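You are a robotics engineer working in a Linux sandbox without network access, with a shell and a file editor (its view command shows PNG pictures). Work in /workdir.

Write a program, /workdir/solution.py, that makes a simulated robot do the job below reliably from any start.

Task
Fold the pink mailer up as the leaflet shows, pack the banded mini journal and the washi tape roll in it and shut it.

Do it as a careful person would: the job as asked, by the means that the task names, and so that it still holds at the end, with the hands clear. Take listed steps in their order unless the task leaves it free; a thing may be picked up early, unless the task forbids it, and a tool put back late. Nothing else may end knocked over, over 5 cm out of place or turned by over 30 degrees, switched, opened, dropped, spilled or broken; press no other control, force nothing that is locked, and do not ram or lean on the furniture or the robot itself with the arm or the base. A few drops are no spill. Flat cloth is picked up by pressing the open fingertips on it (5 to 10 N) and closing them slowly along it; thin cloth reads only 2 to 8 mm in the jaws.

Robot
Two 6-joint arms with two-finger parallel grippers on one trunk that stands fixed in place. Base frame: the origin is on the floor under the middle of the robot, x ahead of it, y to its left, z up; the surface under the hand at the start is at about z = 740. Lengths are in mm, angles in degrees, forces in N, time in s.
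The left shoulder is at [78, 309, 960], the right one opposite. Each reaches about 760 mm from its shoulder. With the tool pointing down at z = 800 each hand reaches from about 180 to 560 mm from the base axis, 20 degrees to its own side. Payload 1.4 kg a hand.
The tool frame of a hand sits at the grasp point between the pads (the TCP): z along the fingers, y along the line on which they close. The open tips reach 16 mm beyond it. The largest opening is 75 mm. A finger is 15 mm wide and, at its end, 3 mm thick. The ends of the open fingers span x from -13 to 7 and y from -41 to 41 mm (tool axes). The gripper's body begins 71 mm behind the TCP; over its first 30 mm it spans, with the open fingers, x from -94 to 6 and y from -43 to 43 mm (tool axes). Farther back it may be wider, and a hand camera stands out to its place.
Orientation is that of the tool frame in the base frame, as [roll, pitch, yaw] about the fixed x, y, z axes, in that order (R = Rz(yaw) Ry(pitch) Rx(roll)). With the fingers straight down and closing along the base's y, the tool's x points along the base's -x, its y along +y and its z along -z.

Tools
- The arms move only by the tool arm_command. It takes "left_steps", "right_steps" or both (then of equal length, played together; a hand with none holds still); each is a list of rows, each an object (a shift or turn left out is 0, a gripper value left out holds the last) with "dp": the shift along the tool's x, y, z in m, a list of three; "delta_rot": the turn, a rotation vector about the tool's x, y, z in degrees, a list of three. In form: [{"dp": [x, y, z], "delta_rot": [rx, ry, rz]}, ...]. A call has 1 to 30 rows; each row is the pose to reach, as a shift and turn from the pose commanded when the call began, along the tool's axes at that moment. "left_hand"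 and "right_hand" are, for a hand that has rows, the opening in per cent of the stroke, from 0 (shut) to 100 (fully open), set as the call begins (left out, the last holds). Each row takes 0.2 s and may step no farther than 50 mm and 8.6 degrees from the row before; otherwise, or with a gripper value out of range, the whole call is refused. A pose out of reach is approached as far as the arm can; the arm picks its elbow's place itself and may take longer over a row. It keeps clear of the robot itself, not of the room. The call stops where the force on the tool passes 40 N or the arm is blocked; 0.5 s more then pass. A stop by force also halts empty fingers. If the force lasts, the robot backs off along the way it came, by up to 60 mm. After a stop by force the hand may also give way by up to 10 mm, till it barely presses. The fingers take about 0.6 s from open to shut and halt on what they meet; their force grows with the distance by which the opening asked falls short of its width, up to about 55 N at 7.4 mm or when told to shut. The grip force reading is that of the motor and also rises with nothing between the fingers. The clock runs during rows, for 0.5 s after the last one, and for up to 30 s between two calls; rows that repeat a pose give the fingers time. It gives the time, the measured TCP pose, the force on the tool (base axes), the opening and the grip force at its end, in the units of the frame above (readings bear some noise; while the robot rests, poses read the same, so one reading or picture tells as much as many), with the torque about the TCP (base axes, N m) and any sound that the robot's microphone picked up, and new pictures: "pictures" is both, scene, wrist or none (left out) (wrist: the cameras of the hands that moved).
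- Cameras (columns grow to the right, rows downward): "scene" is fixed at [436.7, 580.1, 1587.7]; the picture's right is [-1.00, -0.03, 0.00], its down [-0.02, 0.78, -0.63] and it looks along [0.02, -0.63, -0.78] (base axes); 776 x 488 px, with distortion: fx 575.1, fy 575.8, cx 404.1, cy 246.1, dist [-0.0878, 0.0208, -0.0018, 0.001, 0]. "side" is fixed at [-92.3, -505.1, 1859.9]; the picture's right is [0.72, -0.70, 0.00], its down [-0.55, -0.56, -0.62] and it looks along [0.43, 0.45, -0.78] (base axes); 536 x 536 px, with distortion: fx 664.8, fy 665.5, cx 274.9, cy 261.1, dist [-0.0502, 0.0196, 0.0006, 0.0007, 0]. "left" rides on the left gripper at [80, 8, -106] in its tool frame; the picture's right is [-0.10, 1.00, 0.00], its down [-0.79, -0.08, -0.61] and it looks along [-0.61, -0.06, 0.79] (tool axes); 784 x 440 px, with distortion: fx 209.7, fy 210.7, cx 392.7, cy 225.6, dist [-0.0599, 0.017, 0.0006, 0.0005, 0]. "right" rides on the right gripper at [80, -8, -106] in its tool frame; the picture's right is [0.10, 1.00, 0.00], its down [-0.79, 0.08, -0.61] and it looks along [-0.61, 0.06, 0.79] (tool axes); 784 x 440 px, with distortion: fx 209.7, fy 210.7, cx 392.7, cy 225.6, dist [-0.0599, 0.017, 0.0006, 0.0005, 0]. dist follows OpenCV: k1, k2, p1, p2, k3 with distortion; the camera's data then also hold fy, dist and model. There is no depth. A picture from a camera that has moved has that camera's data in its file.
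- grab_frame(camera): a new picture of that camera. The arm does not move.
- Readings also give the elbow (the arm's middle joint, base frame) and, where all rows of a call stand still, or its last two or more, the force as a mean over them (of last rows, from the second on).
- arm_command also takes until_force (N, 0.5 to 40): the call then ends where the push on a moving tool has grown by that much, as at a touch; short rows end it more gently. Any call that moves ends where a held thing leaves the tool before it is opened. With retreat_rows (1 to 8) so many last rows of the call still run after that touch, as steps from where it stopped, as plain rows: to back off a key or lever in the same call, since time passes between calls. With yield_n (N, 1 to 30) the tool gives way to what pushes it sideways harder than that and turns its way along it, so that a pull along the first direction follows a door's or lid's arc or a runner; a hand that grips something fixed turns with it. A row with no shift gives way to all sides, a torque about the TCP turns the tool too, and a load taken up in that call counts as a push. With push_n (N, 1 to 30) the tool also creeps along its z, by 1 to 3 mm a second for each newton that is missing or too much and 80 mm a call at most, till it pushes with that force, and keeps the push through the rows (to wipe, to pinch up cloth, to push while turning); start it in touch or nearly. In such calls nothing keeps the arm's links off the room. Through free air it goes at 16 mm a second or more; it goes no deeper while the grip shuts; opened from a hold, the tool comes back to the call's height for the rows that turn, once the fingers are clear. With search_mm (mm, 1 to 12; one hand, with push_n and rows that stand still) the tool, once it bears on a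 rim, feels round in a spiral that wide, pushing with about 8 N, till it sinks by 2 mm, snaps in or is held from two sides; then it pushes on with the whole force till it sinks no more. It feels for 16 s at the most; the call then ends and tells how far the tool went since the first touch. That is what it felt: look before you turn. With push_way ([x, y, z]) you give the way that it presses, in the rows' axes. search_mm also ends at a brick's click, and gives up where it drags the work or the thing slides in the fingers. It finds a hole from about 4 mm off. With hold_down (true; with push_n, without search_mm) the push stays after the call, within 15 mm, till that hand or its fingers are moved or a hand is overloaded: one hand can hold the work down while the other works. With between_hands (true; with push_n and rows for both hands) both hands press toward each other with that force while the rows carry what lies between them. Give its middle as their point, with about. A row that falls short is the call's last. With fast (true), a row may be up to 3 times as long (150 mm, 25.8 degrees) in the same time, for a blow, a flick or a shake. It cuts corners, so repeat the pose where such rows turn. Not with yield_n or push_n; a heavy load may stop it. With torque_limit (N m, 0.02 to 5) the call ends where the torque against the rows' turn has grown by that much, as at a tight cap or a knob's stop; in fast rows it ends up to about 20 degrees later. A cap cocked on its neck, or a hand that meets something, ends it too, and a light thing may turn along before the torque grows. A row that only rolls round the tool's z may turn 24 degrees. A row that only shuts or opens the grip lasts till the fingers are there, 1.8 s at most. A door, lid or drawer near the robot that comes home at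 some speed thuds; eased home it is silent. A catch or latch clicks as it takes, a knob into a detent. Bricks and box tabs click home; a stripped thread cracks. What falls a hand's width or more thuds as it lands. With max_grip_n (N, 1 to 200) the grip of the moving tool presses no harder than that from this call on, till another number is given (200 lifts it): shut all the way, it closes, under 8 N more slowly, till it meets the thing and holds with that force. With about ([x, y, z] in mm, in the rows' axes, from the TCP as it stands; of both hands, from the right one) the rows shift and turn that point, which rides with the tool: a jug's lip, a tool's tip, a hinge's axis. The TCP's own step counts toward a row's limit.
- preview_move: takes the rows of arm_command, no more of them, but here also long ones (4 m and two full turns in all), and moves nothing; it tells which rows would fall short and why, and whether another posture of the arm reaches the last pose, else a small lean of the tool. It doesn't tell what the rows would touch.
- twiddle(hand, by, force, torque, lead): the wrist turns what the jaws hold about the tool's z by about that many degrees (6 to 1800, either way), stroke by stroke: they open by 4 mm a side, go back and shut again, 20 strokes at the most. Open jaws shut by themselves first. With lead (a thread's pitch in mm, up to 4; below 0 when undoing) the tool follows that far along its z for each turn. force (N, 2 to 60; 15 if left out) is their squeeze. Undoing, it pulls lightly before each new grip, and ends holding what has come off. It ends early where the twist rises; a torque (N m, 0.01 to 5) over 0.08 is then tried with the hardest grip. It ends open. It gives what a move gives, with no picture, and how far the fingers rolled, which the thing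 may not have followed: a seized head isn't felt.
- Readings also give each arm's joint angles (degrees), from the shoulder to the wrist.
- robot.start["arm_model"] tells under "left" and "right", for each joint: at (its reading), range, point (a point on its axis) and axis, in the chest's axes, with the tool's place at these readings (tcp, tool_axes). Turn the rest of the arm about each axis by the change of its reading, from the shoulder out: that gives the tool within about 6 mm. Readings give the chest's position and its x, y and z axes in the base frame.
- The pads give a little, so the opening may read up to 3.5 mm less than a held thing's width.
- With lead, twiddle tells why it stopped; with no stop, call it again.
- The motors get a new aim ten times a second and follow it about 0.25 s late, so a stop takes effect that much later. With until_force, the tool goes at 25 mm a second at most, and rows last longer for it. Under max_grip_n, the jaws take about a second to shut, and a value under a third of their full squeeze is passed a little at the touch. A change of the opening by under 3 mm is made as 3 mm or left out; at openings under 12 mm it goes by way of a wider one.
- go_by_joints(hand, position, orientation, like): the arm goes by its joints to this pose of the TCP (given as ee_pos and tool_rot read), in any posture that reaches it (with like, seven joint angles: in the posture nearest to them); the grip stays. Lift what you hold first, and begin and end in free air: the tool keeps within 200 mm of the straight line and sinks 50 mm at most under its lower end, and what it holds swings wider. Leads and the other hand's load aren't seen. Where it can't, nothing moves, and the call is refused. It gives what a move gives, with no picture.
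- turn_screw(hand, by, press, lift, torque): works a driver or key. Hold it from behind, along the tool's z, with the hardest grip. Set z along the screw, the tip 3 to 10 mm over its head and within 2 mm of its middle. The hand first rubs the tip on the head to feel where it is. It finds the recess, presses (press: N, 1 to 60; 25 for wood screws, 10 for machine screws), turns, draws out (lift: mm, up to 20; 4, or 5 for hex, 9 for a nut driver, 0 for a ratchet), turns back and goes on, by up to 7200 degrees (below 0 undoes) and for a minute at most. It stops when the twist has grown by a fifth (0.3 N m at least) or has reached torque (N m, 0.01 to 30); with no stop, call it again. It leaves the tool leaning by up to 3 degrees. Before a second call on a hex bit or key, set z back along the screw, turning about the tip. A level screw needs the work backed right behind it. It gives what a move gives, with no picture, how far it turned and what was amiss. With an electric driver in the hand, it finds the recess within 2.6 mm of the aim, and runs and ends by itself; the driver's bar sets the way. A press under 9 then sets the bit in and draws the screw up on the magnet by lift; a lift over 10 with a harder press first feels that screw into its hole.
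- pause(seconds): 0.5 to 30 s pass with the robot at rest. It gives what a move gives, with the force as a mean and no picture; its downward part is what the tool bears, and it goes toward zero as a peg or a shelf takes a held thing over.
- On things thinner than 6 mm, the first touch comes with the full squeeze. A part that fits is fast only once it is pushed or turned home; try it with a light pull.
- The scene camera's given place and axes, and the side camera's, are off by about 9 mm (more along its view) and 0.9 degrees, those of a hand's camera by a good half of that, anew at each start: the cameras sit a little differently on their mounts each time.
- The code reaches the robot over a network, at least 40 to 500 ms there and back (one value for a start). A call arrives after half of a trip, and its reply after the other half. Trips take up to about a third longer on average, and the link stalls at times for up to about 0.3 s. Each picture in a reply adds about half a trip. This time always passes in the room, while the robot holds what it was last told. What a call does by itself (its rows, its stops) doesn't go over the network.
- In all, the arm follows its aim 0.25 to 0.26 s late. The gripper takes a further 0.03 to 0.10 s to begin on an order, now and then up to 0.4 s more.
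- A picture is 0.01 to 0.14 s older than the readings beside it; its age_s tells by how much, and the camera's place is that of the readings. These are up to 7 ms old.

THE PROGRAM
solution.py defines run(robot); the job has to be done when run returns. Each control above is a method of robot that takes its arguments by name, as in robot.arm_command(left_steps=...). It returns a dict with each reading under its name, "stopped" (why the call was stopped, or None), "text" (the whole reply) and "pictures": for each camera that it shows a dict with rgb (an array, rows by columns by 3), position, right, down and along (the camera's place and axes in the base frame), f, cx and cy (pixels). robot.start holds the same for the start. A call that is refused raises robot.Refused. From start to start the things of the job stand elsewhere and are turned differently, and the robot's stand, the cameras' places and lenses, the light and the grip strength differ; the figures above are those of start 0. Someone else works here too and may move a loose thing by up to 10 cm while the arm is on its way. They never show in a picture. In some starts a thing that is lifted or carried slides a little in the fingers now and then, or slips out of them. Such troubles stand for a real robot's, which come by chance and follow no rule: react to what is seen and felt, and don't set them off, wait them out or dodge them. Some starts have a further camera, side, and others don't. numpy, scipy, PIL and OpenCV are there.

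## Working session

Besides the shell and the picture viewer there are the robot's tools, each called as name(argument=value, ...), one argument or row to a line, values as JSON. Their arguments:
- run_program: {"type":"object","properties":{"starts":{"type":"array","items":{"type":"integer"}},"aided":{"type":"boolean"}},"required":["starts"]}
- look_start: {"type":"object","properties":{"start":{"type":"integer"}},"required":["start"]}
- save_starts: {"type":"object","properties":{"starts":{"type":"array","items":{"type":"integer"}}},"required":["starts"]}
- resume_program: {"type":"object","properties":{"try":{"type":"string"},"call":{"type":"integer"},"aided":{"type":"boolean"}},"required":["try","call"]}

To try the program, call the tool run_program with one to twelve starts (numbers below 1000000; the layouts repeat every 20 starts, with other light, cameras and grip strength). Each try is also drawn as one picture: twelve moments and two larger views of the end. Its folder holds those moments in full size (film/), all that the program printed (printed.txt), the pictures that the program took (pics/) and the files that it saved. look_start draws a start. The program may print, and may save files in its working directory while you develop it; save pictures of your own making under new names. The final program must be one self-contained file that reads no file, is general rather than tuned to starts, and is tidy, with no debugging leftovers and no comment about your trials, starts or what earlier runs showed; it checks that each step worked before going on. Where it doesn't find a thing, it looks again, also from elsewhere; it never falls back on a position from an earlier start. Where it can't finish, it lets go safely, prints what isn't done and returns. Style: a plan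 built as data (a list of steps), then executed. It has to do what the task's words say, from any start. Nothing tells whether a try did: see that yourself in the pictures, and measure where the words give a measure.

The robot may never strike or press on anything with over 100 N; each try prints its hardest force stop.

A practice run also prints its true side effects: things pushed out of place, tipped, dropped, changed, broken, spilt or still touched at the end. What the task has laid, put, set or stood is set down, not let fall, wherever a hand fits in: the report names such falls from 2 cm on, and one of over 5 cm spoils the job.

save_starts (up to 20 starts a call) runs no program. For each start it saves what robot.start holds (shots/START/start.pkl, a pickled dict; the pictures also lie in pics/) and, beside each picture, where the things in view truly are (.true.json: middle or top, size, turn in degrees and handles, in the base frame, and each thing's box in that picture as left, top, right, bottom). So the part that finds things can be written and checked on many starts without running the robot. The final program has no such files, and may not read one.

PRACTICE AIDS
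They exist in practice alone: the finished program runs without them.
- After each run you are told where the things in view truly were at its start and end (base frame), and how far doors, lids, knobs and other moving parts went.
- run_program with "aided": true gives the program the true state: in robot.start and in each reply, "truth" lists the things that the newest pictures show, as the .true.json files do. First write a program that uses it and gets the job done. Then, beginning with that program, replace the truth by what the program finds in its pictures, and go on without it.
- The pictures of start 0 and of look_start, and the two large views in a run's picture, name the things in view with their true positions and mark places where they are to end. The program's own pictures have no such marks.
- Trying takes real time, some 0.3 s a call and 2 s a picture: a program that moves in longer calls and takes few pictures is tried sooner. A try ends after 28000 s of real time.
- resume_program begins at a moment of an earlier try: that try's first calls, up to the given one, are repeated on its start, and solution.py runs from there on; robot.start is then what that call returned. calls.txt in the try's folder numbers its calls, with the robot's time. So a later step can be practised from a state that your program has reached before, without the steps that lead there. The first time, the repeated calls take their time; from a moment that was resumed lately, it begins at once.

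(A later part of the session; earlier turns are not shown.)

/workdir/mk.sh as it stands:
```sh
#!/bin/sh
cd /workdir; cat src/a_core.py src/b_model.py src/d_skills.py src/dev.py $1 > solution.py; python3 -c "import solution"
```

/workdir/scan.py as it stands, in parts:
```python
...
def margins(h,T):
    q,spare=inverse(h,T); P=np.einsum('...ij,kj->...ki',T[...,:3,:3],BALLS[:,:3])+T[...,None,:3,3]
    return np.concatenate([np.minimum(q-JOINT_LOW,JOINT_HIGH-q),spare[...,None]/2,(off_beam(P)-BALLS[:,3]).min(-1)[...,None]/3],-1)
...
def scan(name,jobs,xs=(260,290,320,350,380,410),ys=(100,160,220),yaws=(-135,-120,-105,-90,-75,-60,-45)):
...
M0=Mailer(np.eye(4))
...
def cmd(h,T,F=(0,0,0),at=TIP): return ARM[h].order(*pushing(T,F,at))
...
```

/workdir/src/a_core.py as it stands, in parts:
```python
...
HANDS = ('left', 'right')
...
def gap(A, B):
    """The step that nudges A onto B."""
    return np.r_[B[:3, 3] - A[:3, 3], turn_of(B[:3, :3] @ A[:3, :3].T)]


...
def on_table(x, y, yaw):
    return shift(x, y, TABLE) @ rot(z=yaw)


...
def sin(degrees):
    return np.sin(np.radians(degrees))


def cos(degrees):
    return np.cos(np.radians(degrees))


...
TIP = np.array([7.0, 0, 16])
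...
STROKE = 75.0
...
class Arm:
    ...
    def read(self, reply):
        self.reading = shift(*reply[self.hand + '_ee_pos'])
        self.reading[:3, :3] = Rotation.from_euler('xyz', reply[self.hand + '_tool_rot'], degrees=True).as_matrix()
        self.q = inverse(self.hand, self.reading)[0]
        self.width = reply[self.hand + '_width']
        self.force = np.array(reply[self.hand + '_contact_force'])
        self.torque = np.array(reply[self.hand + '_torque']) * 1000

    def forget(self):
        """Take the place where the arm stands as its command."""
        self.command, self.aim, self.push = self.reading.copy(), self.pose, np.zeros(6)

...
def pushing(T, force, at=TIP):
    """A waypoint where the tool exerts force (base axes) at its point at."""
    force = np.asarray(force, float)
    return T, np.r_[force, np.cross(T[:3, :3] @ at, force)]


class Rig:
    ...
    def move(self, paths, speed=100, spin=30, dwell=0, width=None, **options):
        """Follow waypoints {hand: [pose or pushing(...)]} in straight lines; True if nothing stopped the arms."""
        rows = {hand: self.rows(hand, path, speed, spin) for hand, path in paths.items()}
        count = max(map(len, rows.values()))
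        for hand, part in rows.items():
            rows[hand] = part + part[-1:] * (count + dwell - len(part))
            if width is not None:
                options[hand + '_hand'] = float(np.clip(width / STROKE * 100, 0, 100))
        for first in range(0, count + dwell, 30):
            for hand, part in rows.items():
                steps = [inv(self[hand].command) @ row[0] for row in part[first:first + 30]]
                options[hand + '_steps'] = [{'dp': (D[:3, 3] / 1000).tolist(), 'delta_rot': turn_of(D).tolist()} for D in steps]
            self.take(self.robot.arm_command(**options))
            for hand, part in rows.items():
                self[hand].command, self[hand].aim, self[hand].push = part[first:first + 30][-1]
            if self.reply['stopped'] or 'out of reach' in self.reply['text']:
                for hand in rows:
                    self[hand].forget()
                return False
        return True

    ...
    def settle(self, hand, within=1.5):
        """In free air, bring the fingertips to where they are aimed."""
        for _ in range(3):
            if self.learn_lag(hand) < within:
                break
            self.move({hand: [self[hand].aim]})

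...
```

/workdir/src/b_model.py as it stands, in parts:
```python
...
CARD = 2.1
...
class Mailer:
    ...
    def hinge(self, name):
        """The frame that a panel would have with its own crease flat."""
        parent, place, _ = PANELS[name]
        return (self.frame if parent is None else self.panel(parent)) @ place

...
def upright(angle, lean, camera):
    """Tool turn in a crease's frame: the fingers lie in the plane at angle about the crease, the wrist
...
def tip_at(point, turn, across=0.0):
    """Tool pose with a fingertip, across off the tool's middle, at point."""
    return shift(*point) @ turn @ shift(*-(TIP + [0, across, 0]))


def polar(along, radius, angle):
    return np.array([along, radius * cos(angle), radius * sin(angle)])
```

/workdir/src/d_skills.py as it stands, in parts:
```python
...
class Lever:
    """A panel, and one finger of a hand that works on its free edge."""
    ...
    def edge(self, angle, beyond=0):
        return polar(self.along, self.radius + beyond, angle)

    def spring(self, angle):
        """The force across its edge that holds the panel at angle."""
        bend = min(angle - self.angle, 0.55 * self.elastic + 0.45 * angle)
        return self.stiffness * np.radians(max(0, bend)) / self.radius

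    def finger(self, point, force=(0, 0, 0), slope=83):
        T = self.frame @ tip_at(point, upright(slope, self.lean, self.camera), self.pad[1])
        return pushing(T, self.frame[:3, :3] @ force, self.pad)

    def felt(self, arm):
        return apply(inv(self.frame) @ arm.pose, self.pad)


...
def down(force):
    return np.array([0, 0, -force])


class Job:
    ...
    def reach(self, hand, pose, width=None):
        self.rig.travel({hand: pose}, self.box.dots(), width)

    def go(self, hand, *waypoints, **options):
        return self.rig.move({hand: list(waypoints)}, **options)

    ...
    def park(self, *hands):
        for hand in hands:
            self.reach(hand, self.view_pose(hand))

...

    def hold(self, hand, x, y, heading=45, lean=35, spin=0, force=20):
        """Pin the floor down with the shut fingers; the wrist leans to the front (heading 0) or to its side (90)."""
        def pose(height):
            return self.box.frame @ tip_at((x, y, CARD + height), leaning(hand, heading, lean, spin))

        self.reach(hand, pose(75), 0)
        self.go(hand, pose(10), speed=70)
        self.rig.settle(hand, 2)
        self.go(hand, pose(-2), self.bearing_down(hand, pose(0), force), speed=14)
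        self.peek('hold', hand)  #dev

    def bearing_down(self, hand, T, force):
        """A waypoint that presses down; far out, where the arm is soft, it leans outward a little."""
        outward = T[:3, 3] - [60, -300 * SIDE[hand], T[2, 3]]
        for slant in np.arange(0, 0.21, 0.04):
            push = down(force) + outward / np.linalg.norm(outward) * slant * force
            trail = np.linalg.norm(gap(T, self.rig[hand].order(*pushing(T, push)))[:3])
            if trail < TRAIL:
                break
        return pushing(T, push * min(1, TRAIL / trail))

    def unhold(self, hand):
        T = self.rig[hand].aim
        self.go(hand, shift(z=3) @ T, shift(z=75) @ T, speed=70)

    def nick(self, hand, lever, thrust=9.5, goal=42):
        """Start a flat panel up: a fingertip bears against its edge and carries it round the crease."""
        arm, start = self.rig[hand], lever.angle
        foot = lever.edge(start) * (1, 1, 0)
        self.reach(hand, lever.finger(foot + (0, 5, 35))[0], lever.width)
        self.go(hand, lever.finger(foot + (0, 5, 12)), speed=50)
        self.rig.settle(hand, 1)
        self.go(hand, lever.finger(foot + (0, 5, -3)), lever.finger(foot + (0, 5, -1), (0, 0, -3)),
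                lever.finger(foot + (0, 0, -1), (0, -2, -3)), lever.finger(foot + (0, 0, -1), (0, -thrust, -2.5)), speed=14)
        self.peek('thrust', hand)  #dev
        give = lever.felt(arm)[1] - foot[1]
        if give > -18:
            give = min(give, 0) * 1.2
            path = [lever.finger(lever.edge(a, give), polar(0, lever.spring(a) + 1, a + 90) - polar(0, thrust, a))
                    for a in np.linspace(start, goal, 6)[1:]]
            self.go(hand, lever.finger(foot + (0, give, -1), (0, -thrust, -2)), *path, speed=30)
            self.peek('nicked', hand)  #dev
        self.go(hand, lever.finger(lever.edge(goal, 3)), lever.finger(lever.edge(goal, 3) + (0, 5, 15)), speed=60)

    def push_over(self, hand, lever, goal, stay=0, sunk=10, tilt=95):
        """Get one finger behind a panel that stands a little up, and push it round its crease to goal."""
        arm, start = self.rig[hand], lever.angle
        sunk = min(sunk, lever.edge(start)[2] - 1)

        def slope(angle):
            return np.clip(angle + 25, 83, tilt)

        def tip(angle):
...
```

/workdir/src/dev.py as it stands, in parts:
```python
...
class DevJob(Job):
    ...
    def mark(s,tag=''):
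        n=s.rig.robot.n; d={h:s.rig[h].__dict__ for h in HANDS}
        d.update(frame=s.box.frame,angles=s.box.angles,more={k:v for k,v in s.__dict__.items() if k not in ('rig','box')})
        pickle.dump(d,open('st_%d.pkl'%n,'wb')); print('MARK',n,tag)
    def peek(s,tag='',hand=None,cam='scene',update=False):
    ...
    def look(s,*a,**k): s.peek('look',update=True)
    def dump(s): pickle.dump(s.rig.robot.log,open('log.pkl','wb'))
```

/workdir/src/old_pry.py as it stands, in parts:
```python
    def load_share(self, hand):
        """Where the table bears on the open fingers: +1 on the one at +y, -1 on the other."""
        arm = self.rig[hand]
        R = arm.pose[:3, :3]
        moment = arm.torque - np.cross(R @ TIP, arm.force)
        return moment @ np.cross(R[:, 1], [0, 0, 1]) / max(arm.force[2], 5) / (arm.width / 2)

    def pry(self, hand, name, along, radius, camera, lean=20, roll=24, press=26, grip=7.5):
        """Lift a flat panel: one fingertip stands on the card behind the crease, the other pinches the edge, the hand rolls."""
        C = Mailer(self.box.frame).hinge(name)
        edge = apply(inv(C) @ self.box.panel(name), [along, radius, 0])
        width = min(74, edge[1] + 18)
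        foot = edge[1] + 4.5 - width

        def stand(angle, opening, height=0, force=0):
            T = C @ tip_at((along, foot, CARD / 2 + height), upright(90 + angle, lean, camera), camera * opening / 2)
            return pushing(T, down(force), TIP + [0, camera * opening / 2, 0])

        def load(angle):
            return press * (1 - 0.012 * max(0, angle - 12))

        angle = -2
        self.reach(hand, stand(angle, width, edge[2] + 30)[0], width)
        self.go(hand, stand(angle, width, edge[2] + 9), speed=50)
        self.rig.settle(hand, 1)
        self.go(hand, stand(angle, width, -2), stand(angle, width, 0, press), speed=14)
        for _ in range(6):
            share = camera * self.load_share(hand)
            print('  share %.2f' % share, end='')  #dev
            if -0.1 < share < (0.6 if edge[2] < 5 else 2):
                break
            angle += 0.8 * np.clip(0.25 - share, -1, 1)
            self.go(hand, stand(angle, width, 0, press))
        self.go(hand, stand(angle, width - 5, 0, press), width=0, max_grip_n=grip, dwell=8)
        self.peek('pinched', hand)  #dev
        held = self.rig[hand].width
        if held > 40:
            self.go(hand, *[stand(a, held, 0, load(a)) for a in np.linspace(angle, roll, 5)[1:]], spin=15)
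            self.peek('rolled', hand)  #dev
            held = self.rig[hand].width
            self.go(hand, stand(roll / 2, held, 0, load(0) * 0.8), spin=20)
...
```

```bash
cd /workdir && sed -n 44,47p runs/038_start0/calls.txt | cut -c1-300; cat > e13.py <<'EOF'
def run(robot):
    j=DevJob(robot,('038_start0',37)); r=j.rig; hand='right'; arm=r[hand]; lever=Lever(j.box,'front',-55,57.5,-1,30); thrust=9.5
    def P(t): j.peek(t,hand); print('      L',r['left'].force,r['left'].torque,gap(r['left'].aim,r['left'].pose), 'pad',lever.felt(arm))
    foot = lever.edge(0) * (1, 1, 0); P('start')
    j.reach(hand, lever.finger(foot + (0, 5, 35))[0], lever.width)
    j.go(hand, lever.finger(foot + (0, 5, 12)), speed=50); r.settle(hand, 1); P('hover')
    j.go(hand, lever.finger(foot + (0, 5, -3)), lever.finger(foot + (0, 5, -1), (0, 0, -3)),
                lever.finger(foot + (0, 0, -1), (0, -2, -3)), lever.finger(foot + (0, 0, -1), (0, -thrust, -2.5)), speed=14); P('thrust')
    give=(lever.felt(arm)[1]-foot[1])*1.2
    j.go(hand, lever.finger(foot + (0, give, -1), (0, -thrust, -2)), speed=30); P('again')
    for a in (5,10,17,25,33,42):
        j.go(hand,lever.finger(lever.edge(a, give), polar(0, lever.spring(a) + 1, a + 90) - polar(0, thrust, a)),speed=30); P(a)
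        if r.reply['stopped']: print(r.reply['text'][:300]); break
    j.dump()
EOF
./mk.sh e13.py
```

```text
44 78.8 s grab_frame
45 80.3 s arm_command
46 80.7 s grab_frame
47 83.0 s arm_command
```

resume_program(
  try="038_start0",
  call=37,
  aided=true,
)

```text
start 0: the program ran to its end; ended at 94 s after 23 calls; force stops 1, the hardest at 40 N; side effects: mailer is still touched; picture: runs/039_start0/film.png
truly, at the start (base frame, mm): pink mailer middle [390.0, 70.0, 741.0], turned -108.0 degrees; banded mini journal middle [508.0, -229.0, 752.0], turned -5.0 degrees; pink mailer inside top [394.0, 69.0, 743.0], turned -108.0 degrees; washi tape roll middle [495.0, -323.0, 752.0], turned 171.0 degrees; order board middle [503.0, -269.0, 742.0], turned -9.0 degrees; pink mailer right inner wall middle [333.0, -102.0, 741.0], turned to -0.0 degrees (shut 90.0, open 0.0); pink mailer right wall top middle [343.0, -72.0, 741.0], turned to -0.0 degrees (shut 90.0, open 0.0); pink mailer right back ear middle [431.0, -57.0, 741.0], turned to 0.0 degrees (shut 90.0, open 0.0); pink mailer right outer wall middle [353.0, -42.0, 741.0], turned to -0.0 degrees (shut 90.0, open 0.0); pink mailer right lid wing middle [511.0, -73.0, 741.0], turned to 0.0 degrees (shut 90.0, open 0.0); pink mailer right front ear middle [281.0, -7.0, 741.0], turned to -0.0 degrees (shut 90.0, open 0.0); pink mailer left front ear middle [349.0, 197.0, 741.0], turned to -0.0 degrees (shut 90.0, open 0.0); pink mailer back wall middle [467.0, 45.0, 741.0], turned to -0.0 degrees (shut 90.0, open 0.0); pink mailer left inner wall middle [447.0, 242.0, 741.0], turned to -0.0 degrees (shut 90.0, open 0.0); pink mailer lid middle [542.0, 20.0, 741.0], turned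 to -0.0 degrees (shut 90.0, open 0.0); pink mailer left wall top middle [437.0, 212.0, 741.0], turned to -0.0 degrees (shut 90.0, open 0.0)
truly, at the end (base frame, mm): pink mailer middle [377.0, 169.0, 741.0], turned -80.0 degrees; banded mini journal middle [508.0, -229.0, 752.0], turned -5.0 degrees; pink mailer inside top [381.0, 170.0, 743.0], turned -80.0 degrees; washi tape roll middle [495.0, -323.0, 752.0], turned 171.0 degrees; pink mailer back wall middle [457.0, 182.0, 742.0], turned to 0.0 degrees (shut 90.0, open 0.0); pink mailer right front ear middle [317.0, 50.0, 742.0], turned to 0.1 degrees (shut 90.0, open 0.0); pink mailer front wall middle [298.0, 156.0, 742.0], turned to 0.1 degrees (shut 90.0, open 0.0); pink mailer right outer wall middle [397.0, 53.0, 742.0], turned to 0.1 degrees (shut 90.0, open 0.0); pink mailer left outer wall middle [358.0, 285.0, 742.0], turned to 0.1 degrees (shut 90.0, open 0.0); pink mailer left back ear middle [437.0, 288.0, 742.0], turned to 0.4 degrees (shut 90.0, open 0.0); pink mailer right wall top middle [402.0, 21.0, 742.0], turned to -0.0 degrees (shut 90.0, open 0.0); pink mailer left wall top middle [352.0, 317.0, 742.0], turned to 6.7 degrees (shut 90.0, open 0.0); pink mailer left front ear middle [281.0, 262.0, 742.0], turned to 0.5 degrees (shut 90.0, open 0.0); pink mailer right back ear middle [473.0, 76.0, 742.0], turned to 0.3 degrees (shut 90.0, open 0.0); pink mailer right inner wall middle [407.0, -10.0, 742.0], turned to -0.0 degrees (shut 90.0, open 0.0); pink mailer lid middle [534.0, 195.0, 742.0], turned to -0.0 degrees (shut 90.0, open 0.0)
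truly, parts that move: pink mailer right inner wall turns from 90 (shut) to 0 (open) degrees: -0 at the start, -0 to -0 on the way, -0 at the end; pink mailer right wall top turns from 90 (shut) to 0 (open) degrees: -0 at the start, -0 to -0 on the way, -0 at the end; pink mailer right back ear turns from 90 (shut) to 0 (open) degrees: 0 at the start, 0 to 0.3 on the way, 0.3 at the end; pink mailer right outer wall turns from 90 (shut) to 0 (open) degrees: -0 at the start, -0 to 0.3 on the way, 0.1 at the end; pink mailer right lid wing turns from 90 (shut) to 0 (open) degrees: 0 at the start, 0 to 0 on the way, 0 at the end; pink mailer right front ear turns from 90 (shut) to 0 (open) degrees: -0 at the start, -0 to 0.1 on the way, 0.1 at the end; pink mailer left front ear turns from 90 (shut) to 0 (open) degrees: -0 at the start, -0 to 0.5 on the way, 0.5 at the end; pink mailer back wall turns from 90 (shut) to 0 (open) degrees: -0 at the start, -0 to 0.1 on the way, 0 at the end
38 start | err [ 2.   1.3 -3.7] F [-0.2 -0.4 -0.9] w 0.0
      L [ 0.2 -0.2 24.6] [-250.  240.    0.] [-1.3  3.6 -7.2  1.3  0.2 -0.3] pad [-261.6   -6.8  147.6]
44 hover | err [ 1.   1.2 -1.2] F [-4.3  1.7 -2.2] w 28.1
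      L [ 1.8 -0.8 23. ] [-200.  310.   20.] [-1.   4.4 -6.8  1.2  0.1 -0.1] pad [-56.   61.3  10.8]
46 thrust | err [4.9 4.7 0.8] F [  6.  -12.5   3.2] w 28.7
      L [ 0.9  0.  24. ] [-210.  320.   30.] [-0.7  4.5 -6.8  1.2 -0.  -0.1] pad [-59.7  52.8  -0.4]
47 STOP stopped in row 1 (left hand): the force on the tool passed its limit a
48 again moved [0. 2. 1.] | err [0. 0. 0.] F [-1.4  0.9  0. ] w 28.1
      L [ 0.3 -0.2  1.1] [-60. -10. -10.] [ 0.8 -2.5  2.3 -1.4  0.5  0.5] pad [-59.8  58.3   0.2]
50 5 moved [ 0.3 18.   9. ] | err [-5.9 67.9 27.5] F [ 3.  -1.7 -0.7] w 28.1
      L [ 0.2 -0.4  1.1] [-60. -70.  20.] [ 6.4  1.8 -0.8 -0.2 -1.4  0.1] pad [-47.7 -17.1  28.9]
52 10 moved [ 0.3 18.   9. ] | err [-5.  69.4 25.4] F [-1.5 -0.3 -1.7] w 28.1
      L [ 1.  -0.7  1.1] [-60. -40.  40.] [ 6.3  1.8 -0.9 -0.2 -1.4  0.1] pad [-48.6 -19.2  31.3]
54 17 moved [ 0.3 18.   9. ] | err [-2.5 68.4 22.1] F [ 0.4 -0.7  0.4] w 28.1
      L [ 0.5 -0.3  1.4] [-50.  30.  10.] [ 6.3  1.8 -0.9 -0.2 -1.4  0.1] pad [-51.  -19.7  34.1]
56 25 moved [ 0.3 18.   9. ] | err [ 1.8 67.1 16.8] F [-1.2  0.6 -1.1] w 28.1
      L [-0.2  0.4  1.9] [-20. -10. -10.] [ 6.3  1.8 -0.9 -0.1 -1.4  0.1] pad [-55.4 -20.9  35.6]
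58 33 moved [ 0.3 18.   9. ] | err [ 6.9 63.6 10.4] F [-0.2 -1.  -0.2] w 28.1
      L [0.1 0.3 1.6] [-20. -10.  20.] [ 6.2  1.8 -0.9 -0.1 -1.4  0.1] pad [-60.6 -20.9  35.6]
60 42 moved [ 0.3 18.   9. ] | err [10.6 61.1  6.7] F [-0.9  0.3  0. ] w 28.1
      L [0.3 0.1 1.7] [-40. -10.  50.] [ 6.2  1.8 -1.  -0.1 -1.4  0.1] pad [-64.4 -23.3  38.6]
```

```bash
cd /workdir && python3 - <<'EOF'
s=open('src/d_skills.py').read()
s=s.replace("spin=0, force=20):","spin=0, force=20, brace=(0, 0)):")
s=s.replace("self.bearing_down(hand, pose(0), force), speed=14)","self.bearing_down(hand, pose(0), force, brace), speed=14)")
s=s.replace("def bearing_down(self, hand, T, force):","def bearing_down(self, hand, T, force, brace=(0, 0)):")
s=s.replace("push = down(force) + outward","push = self.box.frame[:3, :3] @ (*brace, -force) + outward")
open('src/d_skills.py','w').write(s)
s=open('src/a_core.py').read()
s=s.replace("""            if self.reply['stopped'] or 'out of reach' in self.reply['text']:
                for hand in rows:
                    self[hand].forget()""","""            if self.reply['stopped'] or 'out of reach' in self.reply['text']:
                for hand in (HANDS if self.reply['stopped'] else rows):
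                    self[hand].forget()""")
open('src/a_core.py','w').write(s)
EOF
cat > e13.py <<'EOF'
def run(robot):
    j=DevJob(robot,('031_start0',33)); r=j.rig; hand='right'; arm=r[hand]
    j.hold('left',10,15,85,33,-80,force=20,brace=(0,-4)); j.mark()
    lever=Lever(j.box,'front',-35,57.5,-1,25)
    def P(t): j.peek(t,hand); print('      L',r['left'].force, 'pad',lever.felt(arm))
    foot = lever.edge(0) * (1, 1, 0)
    for thrust,press in ((7,6),(10,6)):
      j.reach(hand, lever.finger(foot + (0, 5, 35))[0], lever.width)
      j.go(hand, lever.finger(foot + (0, 5, 12)), speed=50); r.settle(hand, 1)
      j.go(hand, lever.finger(foot + (0, 5, -3)), lever.finger(foot + (0, 5, -1), (0, 0, -3)),
                lever.finger(foot + (0, 0, -1), (0, -3, -3)), lever.finger(foot + (0, 0, -1), (0, -thrust, -press)), speed=14); P('thrust')
      give=(lever.felt(arm)[1]-foot[1])
      for a in (3,8,14,22,31,42):
        j.go(hand,lever.finger(lever.edge(a, give), polar(0, lever.spring(a) + 1, a + 90) - polar(0, thrust, a)),speed=30); P(a)
        if r.reply['stopped'] or np.linalg.norm(lever.felt(arm)[1:])<35: break
      j.go(hand, lever.finger(lever.edge(42, 3)), lever.finger(lever.edge(42, 3) + (0, 5, 15)), speed=60); j.peek('off')
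      if a==42: break
    j.look(); j.mark()
    j.dump()
EOF
./mk.sh e13.py
```

```text
(no output)
```

resume_program(
  try="031_start0",
  call=33,
  aided=true,
)

```text
start 0: the program ran to its end; ended at 113 s after 43 calls; force stops 1, the hardest at 40 N; side effects: mailer is still touched; picture: runs/040_start0/film.png
truly, at the start (base frame, mm): pink mailer middle [390.0, 70.0, 741.0], turned -108.0 degrees; banded mini journal middle [508.0, -229.0, 752.0], turned -5.0 degrees; pink mailer inside top [394.0, 69.0, 743.0], turned -108.0 degrees; washi tape roll middle [495.0, -323.0, 752.0], turned 171.0 degrees; order board middle [503.0, -269.0, 742.0], turned -9.0 degrees; pink mailer right inner wall middle [333.0, -102.0, 741.0], turned to -0.0 degrees (shut 90.0, open 0.0); pink mailer right wall top middle [343.0, -72.0, 741.0], turned to -0.0 degrees (shut 90.0, open 0.0); pink mailer right back ear middle [431.0, -57.0, 741.0], turned to 0.0 degrees (shut 90.0, open 0.0); pink mailer right outer wall middle [353.0, -42.0, 741.0], turned to -0.0 degrees (shut 90.0, open 0.0); pink mailer right lid wing middle [511.0, -73.0, 741.0], turned to 0.0 degrees (shut 90.0, open 0.0); pink mailer right front ear middle [281.0, -7.0, 741.0], turned to -0.0 degrees (shut 90.0, open 0.0); pink mailer left front ear middle [349.0, 197.0, 741.0], turned to -0.0 degrees (shut 90.0, open 0.0); pink mailer back wall middle [467.0, 45.0, 741.0], turned to -0.0 degrees (shut 90.0, open 0.0); pink mailer left inner wall middle [447.0, 242.0, 741.0], turned to -0.0 degrees (shut 90.0, open 0.0); pink mailer lid middle [542.0, 20.0, 741.0], turned to -0.0 degrees (shut 90.0, open 0.0); pink mailer left wall top middle [437.0, 212.0, 741.0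], turned to -0.0 degrees (shut 90.0, open 0.0)
truly, at the end (base frame, mm): pink mailer middle [363.0, 167.0, 741.0], turned -87.0 degrees; banded mini journal middle [508.0, -229.0, 752.0], turned -5.0 degrees; pink mailer inside top [367.0, 167.0, 743.0], turned -87.0 degrees; washi tape roll middle [495.0, -323.0, 752.0], turned 171.0 degrees; pink mailer back wall middle [443.0, 171.0, 742.0], turned to 0.1 degrees (shut 90.0, open 0.0); pink mailer front wall middle [283.0, 163.0, 742.0], turned to 0.0 degrees (shut 90.0, open 0.0); pink mailer right front ear middle [289.0, 56.0, 742.0], turned to 0.1 degrees (shut 90.0, open 0.0); pink mailer right outer wall middle [369.0, 50.0, 742.0], turned to 0.4 degrees (shut 90.0, open 0.0); pink mailer right back ear middle [447.0, 64.0, 742.0], turned to 0.4 degrees (shut 90.0, open 0.0); pink mailer left outer wall middle [357.0, 285.0, 742.0], turned to 0.7 degrees (shut 90.0, open 0.0); pink mailer left back ear middle [436.0, 279.0, 742.0], turned to 0.4 degrees (shut 90.0, open 0.0); pink mailer lid middle [522.0, 175.0, 742.0], turned to -0.1 degrees (shut 90.0, open 0.0); pink mailer right wall top middle [371.0, 18.0, 742.0], turned to -0.0 degrees (shut 90.0, open 0.0); pink mailer left front ear middle [278.0, 270.0, 742.0], turned to 0.1 degrees (shut 90.0, open 0.0); pink mailer left wall top middle [355.0, 317.0, 743.0], turned to 6.7 degrees (shut 90.0, open 0.0); pink mailer right lid wing middle [527.0, 78.0, 742.0], turned to 0.1 degrees (shut 90.0, open 0.0)
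truly, parts that move: pink mailer right inner wall turns from 90 (shut) to 0 (open) degrees: -0 at the start, -0 to -0 on the way, 0 at the end; pink mailer right wall top turns from 90 (shut) to 0 (open) degrees: -0 at the start, -0 to -0 on the way, -0 at the end; pink mailer right back ear turns from 90 (shut) to 0 (open) degrees: 0 at the start, 0 to 0.4 on the way, 0.4 at the end; pink mailer right outer wall turns from 90 (shut) to 0 (open) degrees: -0 at the start, -0 to 0.4 on the way, 0.4 at the end; pink mailer right lid wing turns from 90 (shut) to 0 (open) degrees: 0 at the start, 0 to 0.2 on the way, 0.1 at the end; pink mailer right front ear turns from 90 (shut) to 0 (open) degrees: -0 at the start, -0 to 0.1 on the way, 0.1 at the end; pink mailer left front ear turns from 90 (shut) to 0 (open) degrees: -0 at the start, -0 to 0.1 on the way, 0.1 at the end; pink mailer back wall turns from 90 (shut) to 0 (open) degrees: -0 at the start, -0 to 0.1 on the way, 0.1 at the end
37 hold | err [-2.5 -4.2 -6.5] F [ 0.7  3.3 19.8] w 0.0
MARK 37 
44 thrust | err [5.2 2.  0.4] F [ 0.6 -6.7  4.7] w 28.4
      L [ 2.8 -0.7 19.1] pad [-40.2  55.5  -0.8]
46 3 | err [ 4.7  1.2 -1.8] F [-1.6 -6.7 -2.2] w 28.7
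      L [ 4.7 -1.6 18.6] pad [-39.7  54.2   1. ]
48 8 fr=3 | err [ 4.6  1.  -3.8] F [-0.5 -5.9 -1.8] w 28.7
      L [ 3.7 -0.4 18.5] pad [-39.7  53.9   3.8]
50 14 fr=6 | err [ 4.8  0.3 -6.2] F [-0.6 -6.7 -2.6] w 28.7
      L [ 3.8  0.  18.6] pad [-39.9  53.5   7.2]
52 22 | err [ 4.7 39.4  6.3] F [-0.9  1.1 -0.4] w 28.1
      L [ 4.   0.1 19.2] pad [-39.   11.8  25.6]
54 off 
61 thrust | err [3.4 3.  0.6] F [-2.  -7.2  7.8] w 28.7
      L [ 3.1 -0.1 17.2] pad [-38.3  54.4  -0.6]
63 3 | err [ 3.4  1.7 -2. ] F [  5.5 -12.8  -0.1] w 29.0
      L [ 2.4  0.8 19.9] pad [-38.3  52.7   0.8]
65 8 | err [ 3.3  1.7 -6.1] F [-0.4 -9.4 -1.3] w 29.0
      L [ 3.6 -1.  18.7] pad [-38.2  52.2   1.4]
67 14 fr=2 | err [  3.9   0.4 -10.4] F [  3.9 -11.4  -0.1] w 29.0
      L [ 4.3  0.1 18.8] pad [-38.8  52.4   2.8]
69 22 fr=7 | err [  4.3  -0.6 -13.3] F [-2.1 -8.1 -1.5] w 29.0
      L [ 3.  -0.7 18.4] pad [-39.3  51.1   7.1]
71 31 fr=8 | err [  5.7  -3.5 -19.2] F [  0.2 -10.3  -2.5] w 28.7
      L [ 4.   0.3 18.3] pad [-40.7  50.2   8.9]
72 STOP stopped in row 2 (left hand): the force on the tool passed its limit a
73 42 moved [2.1 4.  2. ] | err [0. 0. 0.] F [0.7 0.1 0. ] w 28.1
      L [ 1.1 -0.1 -0.8] pad [-44.1  57.4   8. ]
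75 off moved [2.1 4.  2. ]
76 look lt=7 moved [2.1 4.  2. ]
MARK 76
```

```bash
cd /workdir
cat > s7.py <<'EOF'
from scan import *
def pry(h,F,name,along,rad,cam,lean,N=24,roll=24):
    C=F@M0.hinge(name); w=74; foot=rad+4.5-w; o=[]; tr=0
    for a,op,n,z in ((-2,74,0,30),(0,74,N,0),(12,68,N,0),(roll,62,N*.87,0)):
        T=C@tip_at((along,foot,z),upright(90+a,lean,cam),cam*op/2); c=cmd(h,T,(0,0,-n),TIP+[0,cam*op/2,0]); o+=[T,c]; tr=max(tr,np.linalg.norm(gap(T,c)[:3]))
    m=margins(h,np.array(o)).min(0); return int(m.min()),'123456rg'[m.argmin()],int(tr)
if __name__=='__main__':
  for h,name,along,rad in (('left','back',-100,55),('left','front',30,57.5),('left','left inner',25,56.9),('left','right inner',25,56.9),('right','right inner',25,56.9)):
    print(h,name)
    for cam in (1,-1):
        for lean in (5,15,25):
            print('  ',cam,lean,[pry(h,on_table(350,y,-93),name,along,rad,cam,lean) for y in (130,175,220)])
EOF
python3 s7.py
```

```text
left back
   1 5 [(24, '6', 97), (31, '6', 93), (34, '3', 89)]
   1 15 [(17, '6', 93), (25, '6', 94), (32, '3', 95)]
   1 25 [(10, '6', 84), (18, '6', 89), (26, '6', 94)]
   -1 5 [(36, '3', 89), (33, '3', 91), (27, '6', 94)]
   -1 15 [(33, '3', 96), (28, '6', 95), (21, '6', 93)]
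   -1 25 [(29, '6', 97), (22, '6', 91), (14, '6', 85)]
left front
   1 5 [(12, 'g', 56), (11, 'g', 56), (10, 'g', 58)]
   1 15 [(9, 'g', 70), (9, 'g', 67), (9, 'g', 65)]
   1 25 [(7, 'g', 83), (8, 'g', 74), (9, 'g', 65)]
   -1 5 [(5, '6', 72), (9, 'g', 68), (9, 'g', 64)]
   -1 15 [(-2, '6', 59), (7, '6', 59), (9, 'g', 61)]
   -1 25 [(-10, '6', 50), (-1, '6', 48), (8, '6', 53)]
left left inner
   1 5 [(-57, '6', 89), (-57, '6', 99), (-57, '6', 103)]
   1 15 [(-58, '6', 62), (-60, '6', 76), (-60, '6', 75)]
   1 25 [(-58, '6', 47), (-60, '6', 46), (-56, '6', 62)]
   -1 5 [(32, 'g', 43), (32, 'g', 43), (32, 'g', 47)]
   -1 15 [(19, 'g', 63), (19, 'g', 64), (18, 'g', 67)]
   -1 25 [(6, 'g', 90), (6, 'g', 92), (6, 'g', 94)]
left right inner
   1 5 [(9, 'g', 82), (9, 'g', 71), (10, 'g', 61)]
   1 15 [(-1, 'g', 99), (-1, 'g', 89), (-1, 'g', 80)]
   1 25 [(-6, 'g', 116), (-6, 'g', 109), (-6, 'g', 101)]
   -1 5 [(-14, '6', 113), (-20, '6', 108), (-27, '6', 103)]
   -1 15 [(-21, '6', 99), (-27, '6', 92), (-35, '6', 87)]
   -1 25 [(-30, '6', 88), (-36, '6', 81), (-43, '6', 76)]
right right inner
   1 5 [(8, 'g', 71), (8, 'g', 81), (-10, '4', 91)]
   1 15 [(-2, 'g', 87), (-1, 'g', 95), (-1, 'g', 103)]
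   1 25 [(-6, 'g', 106), (-5, 'g', 111), (-1, 'g', 118)]
   -1 5 [(-10, '6', 95), (-5, '6', 100), (-2, '6', 106)]
   -1 15 [(-15, '6', 80), (-11, '6', 86), (-19, '4', 96)]
   -1 25 [(-21, '6', 70), (-16, '6', 78), (-23, '4', 100)]
```

```bash
cd /workdir && python3 - <<'EOF'
s=open('src/d_skills.py').read()
a=s.index("    def nick("); b=s.index("    def push_over(")
open('src/old_nick.py','w').write(s[a:b])
s=s[:a]+'''    def load_share(self, hand):
        """Where the table bears on the open fingers: +1 on the one at +y, -1 on the other."""
        arm = self.rig[hand]
        R = arm.pose[:3, :3]
        moment = arm.torque - np.cross(R @ TIP, arm.force)
        return moment @ np.cross(R[:, 1], [0, 0, 1]) / max(arm.force[2], 5) / (arm.width / 2)

    def pry(self, hand, lever, roll=26, press=24, grip=8):
        """Start a flat panel up: one fingertip stands on the card behind the crease, the other
        pinches the panel's edge, and the hand rolls over the first."""
        edge, camera, width = lever.edge(lever.angle), lever.camera, 74
        foot = edge[1] + 4.5 - width

        def stand(angle, opening, height=0, force=0):
            T = lever.frame @ tip_at((lever.along, foot, CARD / 2 + height), upright(90 + angle, lever.lean, camera), camera * opening / 2)
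            return pushing(T, down(force), TIP + [0, camera * opening / 2, 0])

        def load(angle):
            return press * (1 - 0.012 * max(0, angle - 12))

        angle = -2
        self.reach(hand, stand(angle, width, edge[2] + 30)[0], width)
        self.go(hand, stand(angle, width, edge[2] + 9), speed=50)
        self.rig.settle(hand, 1)
        self.go(hand, stand(angle, width, -2), stand(angle, width, 0, press), speed=14)
        for _ in range(6):
            share = camera * self.load_share(hand)
            print('  share %.2f' % share, end='')  #dev
            if -0.1 < share < (0.6 if edge[2] < 5 else 2):
                break
            angle += 0.8 * np.clip(0.25 - share, -1, 1)
            self.go(hand, stand(angle, width, 0, press))
        self.go(hand, stand(angle, width - 5, 0, press), width=0, max_grip_n=grip, dwell=8)
        self.peek('pinched %.1f' % angle, hand)  #dev
        held = self.rig[hand].width
        if held > 40:
            self.go(hand, *[stand(a, held, 0, load(a)) for a in np.linspace(angle, roll, 5)[1:]], spin=15)
            self.peek('rolled', hand)  #dev
            held = self.rig[hand].width
            self.go(hand, stand(roll / 2, held, 0, load(0) * 0.8), spin=20)
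        self.go(hand, stand(roll / 2, held, 0, 3), stand(roll / 2, held, 3), stand(roll / 3, held, 25),
                width=min(STROKE, held + 14), speed=40)

'''+s[b:]
open('src/d_skills.py','w').write(s)
EOF
cat > e12.py <<'EOF'
def run(robot):
    j=DevJob(robot,('031_start0',33)); r=j.rig
    j.pry('left',Lever(j.box,'front',30,57.5,1,12)); j.look(); j.mark()
    j.pry('left',Lever(j.box,'back',-98,55.3,1,15)); j.look(); j.mark()
    j.park('left')
    j.pry('right',Lever(j.box,'right inner',-25,56.9,1,8)); j.look(); j.mark()
    j.dump()
EOF
./mk.sh e12.py
```

```text
(no output)
```

resume_program(
  try="031_start0",
  call=33,
  aided=true,
)

```text
start 0: the program ran to its end; ended at 147 s after 49 calls; force stops 0; side effects: none; picture: runs/041_start0/film.png
truly, at the start (base frame, mm): pink mailer middle [390.0, 70.0, 741.0], turned -108.0 degrees; banded mini journal middle [508.0, -229.0, 752.0], turned -5.0 degrees; pink mailer inside top [394.0, 69.0, 743.0], turned -108.0 degrees; washi tape roll middle [495.0, -323.0, 752.0], turned 171.0 degrees; order board middle [503.0, -269.0, 742.0], turned -9.0 degrees; pink mailer right inner wall middle [333.0, -102.0, 741.0], turned to -0.0 degrees (shut 90.0, open 0.0); pink mailer right wall top middle [343.0, -72.0, 741.0], turned to -0.0 degrees (shut 90.0, open 0.0); pink mailer right back ear middle [431.0, -57.0, 741.0], turned to 0.0 degrees (shut 90.0, open 0.0); pink mailer right outer wall middle [353.0, -42.0, 741.0], turned to -0.0 degrees (shut 90.0, open 0.0); pink mailer right lid wing middle [511.0, -73.0, 741.0], turned to 0.0 degrees (shut 90.0, open 0.0); pink mailer right front ear middle [281.0, -7.0, 741.0], turned to -0.0 degrees (shut 90.0, open 0.0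); pink mailer left front ear middle [349.0, 197.0, 741.0], turned to -0.0 degrees (shut 90.0, open 0.0); pink mailer back wall middle [467.0, 45.0, 741.0], turned to -0.0 degrees (shut 90.0, open 0.0); pink mailer left inner wall middle [447.0, 242.0, 741.0], turned to -0.0 degrees (shut 90.0, open 0.0); pink mailer lid middle [542.0, 20.0, 741.0], turned to -0.0 degrees (shut 90.0, open 0.0); pink mailer left wall top middle [437.0, 212.0, 741.0], turned to -0.0 degrees (shut 90.0, open 0.0)
truly, at the end (base frame, mm): pink mailer middle [355.0, 157.0, 742.0], turned -88.0 degrees; banded mini journal middle [508.0, -229.0, 752.0], turned -5.0 degrees; pink mailer inside top [359.0, 157.0, 743.0], turned -88.0 degrees; washi tape roll middle [495.0, -323.0, 752.0], turned 171.0 degrees; pink mailer right wall top middle [359.0, 7.0, 742.0], turned to 1.3 degrees (shut 90.0, open 0.0); pink mailer right outer wall middle [358.0, 40.0, 742.0], turned to -0.0 degrees (shut 90.0, open 0.0); pink mailer right inner wall middle [360.0, -24.0, 743.0], turned to 1.0 degrees (shut 90.0, open 0.0); pink mailer right back ear middle [437.0, 52.0, 745.0], turned to 0.2 degrees (shut 90.0, open 0.0); pink mailer right front ear middle [279.0, 47.0, 742.0], turned to 0.1 degrees (shut 90.0, open 0.0); pink mailer right lid wing middle [517.0, 63.0, 752.0], turned to 0.2 degrees (shut 90.0, open 0.0); pink mailer left inner wall middle [350.0, 336.0, 753.0], turned to 16.6 degrees (shut 90.0, open 0.0); pink mailer back wall middle [435.0, 159.0, 745.0], turned to 6.2 degrees (shut 90.0, open 0.0); pink mailer left wall top middle [351.0, 307.0, 742.0], turned to 6.8 degrees (shut 90.0, open 0.0); pink mailer left outer wall middle [352.0, 275.0, 742.0], turned to -0.0 degrees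 (shut 90.0, open 0.0); pink mailer front wall middle [275.0, 155.0, 742.0], turned to 0.3 degrees (shut 90.0, open 0.0); pink mailer left front ear middle [273.0, 262.0, 742.0], turned to 0.3 degrees (shut 90.0, open 0.0)
truly, parts that move: pink mailer right inner wall turns from 90 (shut) to 0 (open) degrees: -0 at the start, -0 to 1 on the way, 1 at the end; pink mailer right wall top turns from 90 (shut) to 0 (open) degrees: -0 at the start, -0 to 1.4 on the way, 1.3 at the end; pink mailer right back ear turns from 90 (shut) to 0 (open) degrees: 0 at the start, 0 to 0.2 on the way, 0.2 at the end; pink mailer right outer wall turns from 90 (shut) to 0 (open) degrees: -0 at the start, -0.2 to 0.2 on the way, -0 at the end; pink mailer right lid wing turns from 90 (shut) to 0 (open) degrees: 0 at the start, 0 to 0.2 on the way, 0.2 at the end; pink mailer right front ear turns from 90 (shut) to 0 (open) degrees: -0 at the start, -0 to 0.1 on the way, 0.1 at the end; pink mailer left front ear turns from 90 (shut) to 0 (open) degrees: -0 at the start, -0 to 0.3 on the way, 0.3 at the end; pink mailer back wall turns from 90 (shut) to 0 (open) degrees: -0 at the start, -0 to 6.2 on the way, 6.2 at the end
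  share 0.87  share 0.94  share 0.95  share 0.99  share 0.96  share 0.9947 pinched -5.4 | err [-0.2 -8.6  0.2] F [-0.7 -0.4 22. ] w 72.2
49 rolled moved [ 0.9 -4.   0. ] | err [-1.6 10.  -9. ] F [-0.1 -1.9  9.1] w 37.7
52 look lt=7 li=17 moved [ 1.9 -6.   0. ]
MARK 52 
  share 1.19  share 0.4160 pinched -2.8 moved [0. 2. 0.] | err [-1.6  1.3 -4.8] F [ 0.2 -0.7 19.4] w 65.2
62 rolled ba=6 | err [ -1.9 -11.4  -8.1] F [0.7 4.9 9.1] w 43.8
65 look ba=6 lt=7 li=17 moved [-2.  0.  0.]
MARK 65 
  share 0.89  share 0.91  share 0.79  share 0.3077 pinched -3.5 | err [ 7.7 -4.1 -6.5] F [-1.1  0.6 22.2] w 71.6
79 rolled moved [12.   1.8  1. ] | err [-13.5  -0.3 -17.1] F [-3.6  1.3 15.8] w 13.9
82 look ba=6 lt=7 li=17 moved [12.   1.8  1. ]
MARK 82
```

```bash
cd /workdir && cat > e13.py <<'EOF'
def nick(j,hand,lever,thrust):
    r=j.rig; arm=r[hand]
    def P(t): j.peek(t,hand); print('      L',r['left'].force, 'pad',lever.felt(arm))
    foot = lever.edge(0) * (1, 1, 0)
    j.reach(hand, lever.finger(foot + (0, 5, 35))[0], lever.width)
    j.go(hand, lever.finger(foot + (0, 5, 12)), speed=50); r.settle(hand, 1)
    j.go(hand, lever.finger(foot + (0, 5, -3)), lever.finger(foot + (0, 5, -1), (0, 0, -3)),
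              lever.finger(foot + (0, 0, -1), (0, -3, -3)), lever.finger(foot + (0, 0, -1), (0, -thrust, -4)), speed=14); P('thrust')
    bias=lever.felt(arm)-foot; bias[2]=0
    for a in (3,8,14,20,27,35):
        j.go(hand,lever.finger(lever.edge(a)+bias, (0,-thrust*cos(a),lever.spring(a)+1.5-thrust*sin(a)*0.4)),speed=30); P(a)
        p=lever.felt(arm)-bias
        if r.reply['stopped'] or np.linalg.norm(p[1:])<38 or p[2]>36: break
    j.go(hand, lever.finger(lever.edge(42, 3)), lever.finger(lever.edge(42, 3) + (0, 5, 15)), speed=60); j.look()
def run(robot):
    j=DevJob(robot,('031_start0',33))
    j.hold('left',10,15,85,33,-80,force=21,brace=(0,-6)); j.mark()
    nick(j,'right',Lever(j.box,'front',-35,57.5,-1,25),10); j.mark()
    j.unhold('left'); j.park('right'); j.look(); j.hold('left',20,0,75,33,30,force=21,brace=(0,6))
    nick(j,'right',Lever(j.box,'back',97,55.3,1,35),10); j.mark()
    j.dump()
EOF
./mk.sh e13.py
```

```text
(no output)
```

resume_program(
  try="031_start0",
  call=33,
  aided=true,
)

```text
start 0: the program ran to its end; ended at 139 s after 51 calls; force stops 0; side effects: none; picture: runs/042_start0/film.png
truly, at the start (base frame, mm): pink mailer middle [390.0, 70.0, 741.0], turned -108.0 degrees; banded mini journal middle [508.0, -229.0, 752.0], turned -5.0 degrees; pink mailer inside top [394.0, 69.0, 743.0], turned -108.0 degrees; washi tape roll middle [495.0, -323.0, 752.0], turned 171.0 degrees; order board middle [503.0, -269.0, 742.0], turned -9.0 degrees; pink mailer right inner wall middle [333.0, -102.0, 741.0], turned to -0.0 degrees (shut 90.0, open 0.0); pink mailer right wall top middle [343.0, -72.0, 741.0], turned to -0.0 degrees (shut 90.0, open 0.0); pink mailer right back ear middle [431.0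, -57.0, 741.0], turned to 0.0 degrees (shut 90.0, open 0.0); pink mailer right outer wall middle [353.0, -42.0, 741.0], turned to -0.0 degrees (shut 90.0, open 0.0); pink mailer right lid wing middle [511.0, -73.0, 741.0], turned to 0.0 degrees (shut 90.0, open 0.0); pink mailer right front ear middle [281.0, -7.0, 741.0], turned to -0.0 degrees (shut 90.0, open 0.0); pink mailer left front ear middle [349.0, 197.0, 741.0], turned to -0.0 degrees (shut 90.0, open 0.0); pink mailer back wall middle [467.0, 45.0, 741.0], turned to -0.0 degrees (shut 90.0, open 0.0); pink mailer left inner wall middle [447.0, 242.0, 741.0], turned to -0.0 degrees (shut 90.0, open 0.0); pink mailer lid middle [542.0, 20.0, 741.0], turned to -0.0 degrees (shut 90.0, open 0.0); pink mailer left wall top middle [437.0, 212.0, 741.0], turned to -0.0 degrees (shut 90.0, open 0.0)
truly, at the end (base frame, mm): pink mailer middle [303.0, 191.0, 742.0], turned -106.0 degrees; banded mini journal middle [508.0, -229.0, 752.0], turned -5.0 degrees; pink mailer inside top [307.0, 190.0, 743.0], turned -106.0 degrees; washi tape roll middle [495.0, -323.0, 752.0], turned 171.0 degrees; pink mailer back wall middle [380.0, 169.0, 742.0], turned to -0.1 degrees (shut 90.0, open 0.0); pink mailer right lid wing middle [430.0, 54.0, 742.0], turned to 0.0 degrees (shut 90.0, open 0.0); pink mailer right back ear middle [350.0, 67.0, 742.0], turned to -0.0 degrees (shut 90.0, open 0.0); pink mailer lid middle [456.0, 148.0, 741.0], turned to 0.0 degrees (shut 90.0, open 0.0); pink mailer right outer wall middle [271.0, 78.0, 742.0], turned to -0.0 degrees (shut 90.0, open 0.0); pink mailer tuck flap middle [529.0, 128.0, 742.0], turned to 0.0 degrees (shut 90.0, open 0.0); pink mailer left back ear middle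 [408.0, 273.0, 742.0], turned to 0.1 degrees (shut 90.0, open 0.0); pink mailer right wall top middle [262.0, 47.0, 742.0], turned to 0.0 degrees (shut 90.0, open 0.0); pink mailer front wall middle [226.0, 213.0, 742.0], turned to 0.0 degrees (shut 90.0, open 0.0); pink mailer left lid wing middle [483.0, 243.0, 742.0], turned to 0.0 degrees (shut 90.0, open 0.0); pink mailer left outer wall middle [335.0, 304.0, 742.0], turned to -0.0 degrees (shut 90.0, open 0.0); pink mailer right front ear middle [198.0, 109.0, 742.0], turned to 0.1 degrees (shut 90.0, open 0.0)
truly, parts that move: pink mailer right inner wall turns from 90 (shut) to 0 (open) degrees: -0 at the start, -0 to -0 on the way, 0 at the end; pink mailer right wall top turns from 90 (shut) to 0 (open) degrees: -0 at the start, -0 to -0 on the way, 0 at the end; pink mailer right back ear turns from 90 (shut) to 0 (open) degrees: 0 at the start, 0 to 0.2 on the way, -0 at the end; pink mailer right outer wall turns from 90 (shut) to 0 (open) degrees: -0 at the start, -0 to 0.2 on the way, -0 at the end; pink mailer right lid wing turns from 90 (shut) to 0 (open) degrees: 0 at the start, 0 to 0.2 on the way, 0 at the end; pink mailer right front ear turns from 90 (shut) to 0 (open) degrees: -0 at the start, -0 to 0.1 on the way, 0.1 at the end; pink mailer left front ear turns from 90 (shut) to 0 (open) degrees: -0 at the start, -0 to 0.1 on the way, 0.1 at the end; pink mailer back wall turns from 90 (shut) to 0 (open) degrees: -0 at the start, -0.1 to -0 on the way, -0.1 at the end
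38 hold | err [-2.4 -8.5 -7.1] F [ 0.8  4.8 17.7] w 0.0
MARK 38 
45 thrust | err [2.5 3.4 0.6] F [  2.6 -10.7   4.6] w 29.0
      L [ 4.3  0.  16.8] pad [-37.4  54.   -0.6]
47 3 | err [-0.4  1.4 -1.7] F [-0.1 -9.8 -2.1] w 29.0
      L [ 5.  -0.3 17.9] pad [-36.9  52.5   1.2]
49 8 fr=4 | err [-0.2  1.1 -3. ] F [  1.7 -10.2  -3. ] w 29.0
      L [ 5.  -0.7 18.5] pad [-37.2  52.3   4.9]
51 14 fr=9 | err [-0.3  0.5 -3.3] F [  1.9 -11.1  -4.2] w 29.0
      L [ 5.2 -0.7 17.9] pad [-37.1  51.8  10.6]
53 20 | err [ 2.5 49.5  9.9] F [-3.2  2.8 -3.6] w 28.1
      L [ 5.   1.5 19.4] pad [-38.9   0.7  27.8]
55 look lt=7
MARK 55 
58 look lt=7
63 hold | err [-3.3 -0.2 -2.3] F [ 1.1 -3.5 20.4] w 0.0
69 STOP stopped in row 17 (right hand): the arm was blocked (hand on something
70 thrust moved [1.1 3.  0. ] | err [0. 0. 0.] F [ 1.7 -1.2 -0.1] w 28.1
      L [-0.9 -0.8 -0.5] pad [94.5 61.5 -1.6]
72 3 moved [-23.  -54.6 -17. ] | err [  6.  -94.8  -0. ] F [-4.4  7.9  0. ] w 27.8
      L [-0.1 -0.9  0.7] pad [100.4 -34.8  -1.9]
74 8 moved [-23.  -54.6 -17. ] | err [  7.6 -95.6  -4.6] F [0.1 0.5 0.3] w 28.1
      L [-0.6  0.5  0.6] pad [102.  -36.2  -1.6]
76 14 moved [-23.  -54.6 -17. ] | err [  7.8 -95.2  -7.9] F [-3.3  5.5 -0.6] w 28.1
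      L [-0.4  0.1  1. ] pad [102.2 -36.9   0.7]
78 20 moved [-23.  -54.6 -17. ] | err [  7.1 -92.5  -8.5] F [-1.2  1.3 -0.8] w 28.1
      L [-0.1  0.1  1.1] pad [101.5 -35.8   5.7]
80 27 moved [-23.  -54.6 -17. ] | err [  6.9 -88.1  -8.5] F [-1.6  3.1 -1.1] w 28.1
      L [-0.6  0.1  1.5] pad [101.3 -34.   12.1]
82 35 moved [-23.  -54.6 -17. ] | err [  7.  -81.3  -8. ] F [-2.8  4.1 -1.2] w 28.1
      L [0.7 0.6 1.9] pad [101.4 -31.1  19.5]
84 look moved [-23.  -54.6 -17. ]
MARK 84
```

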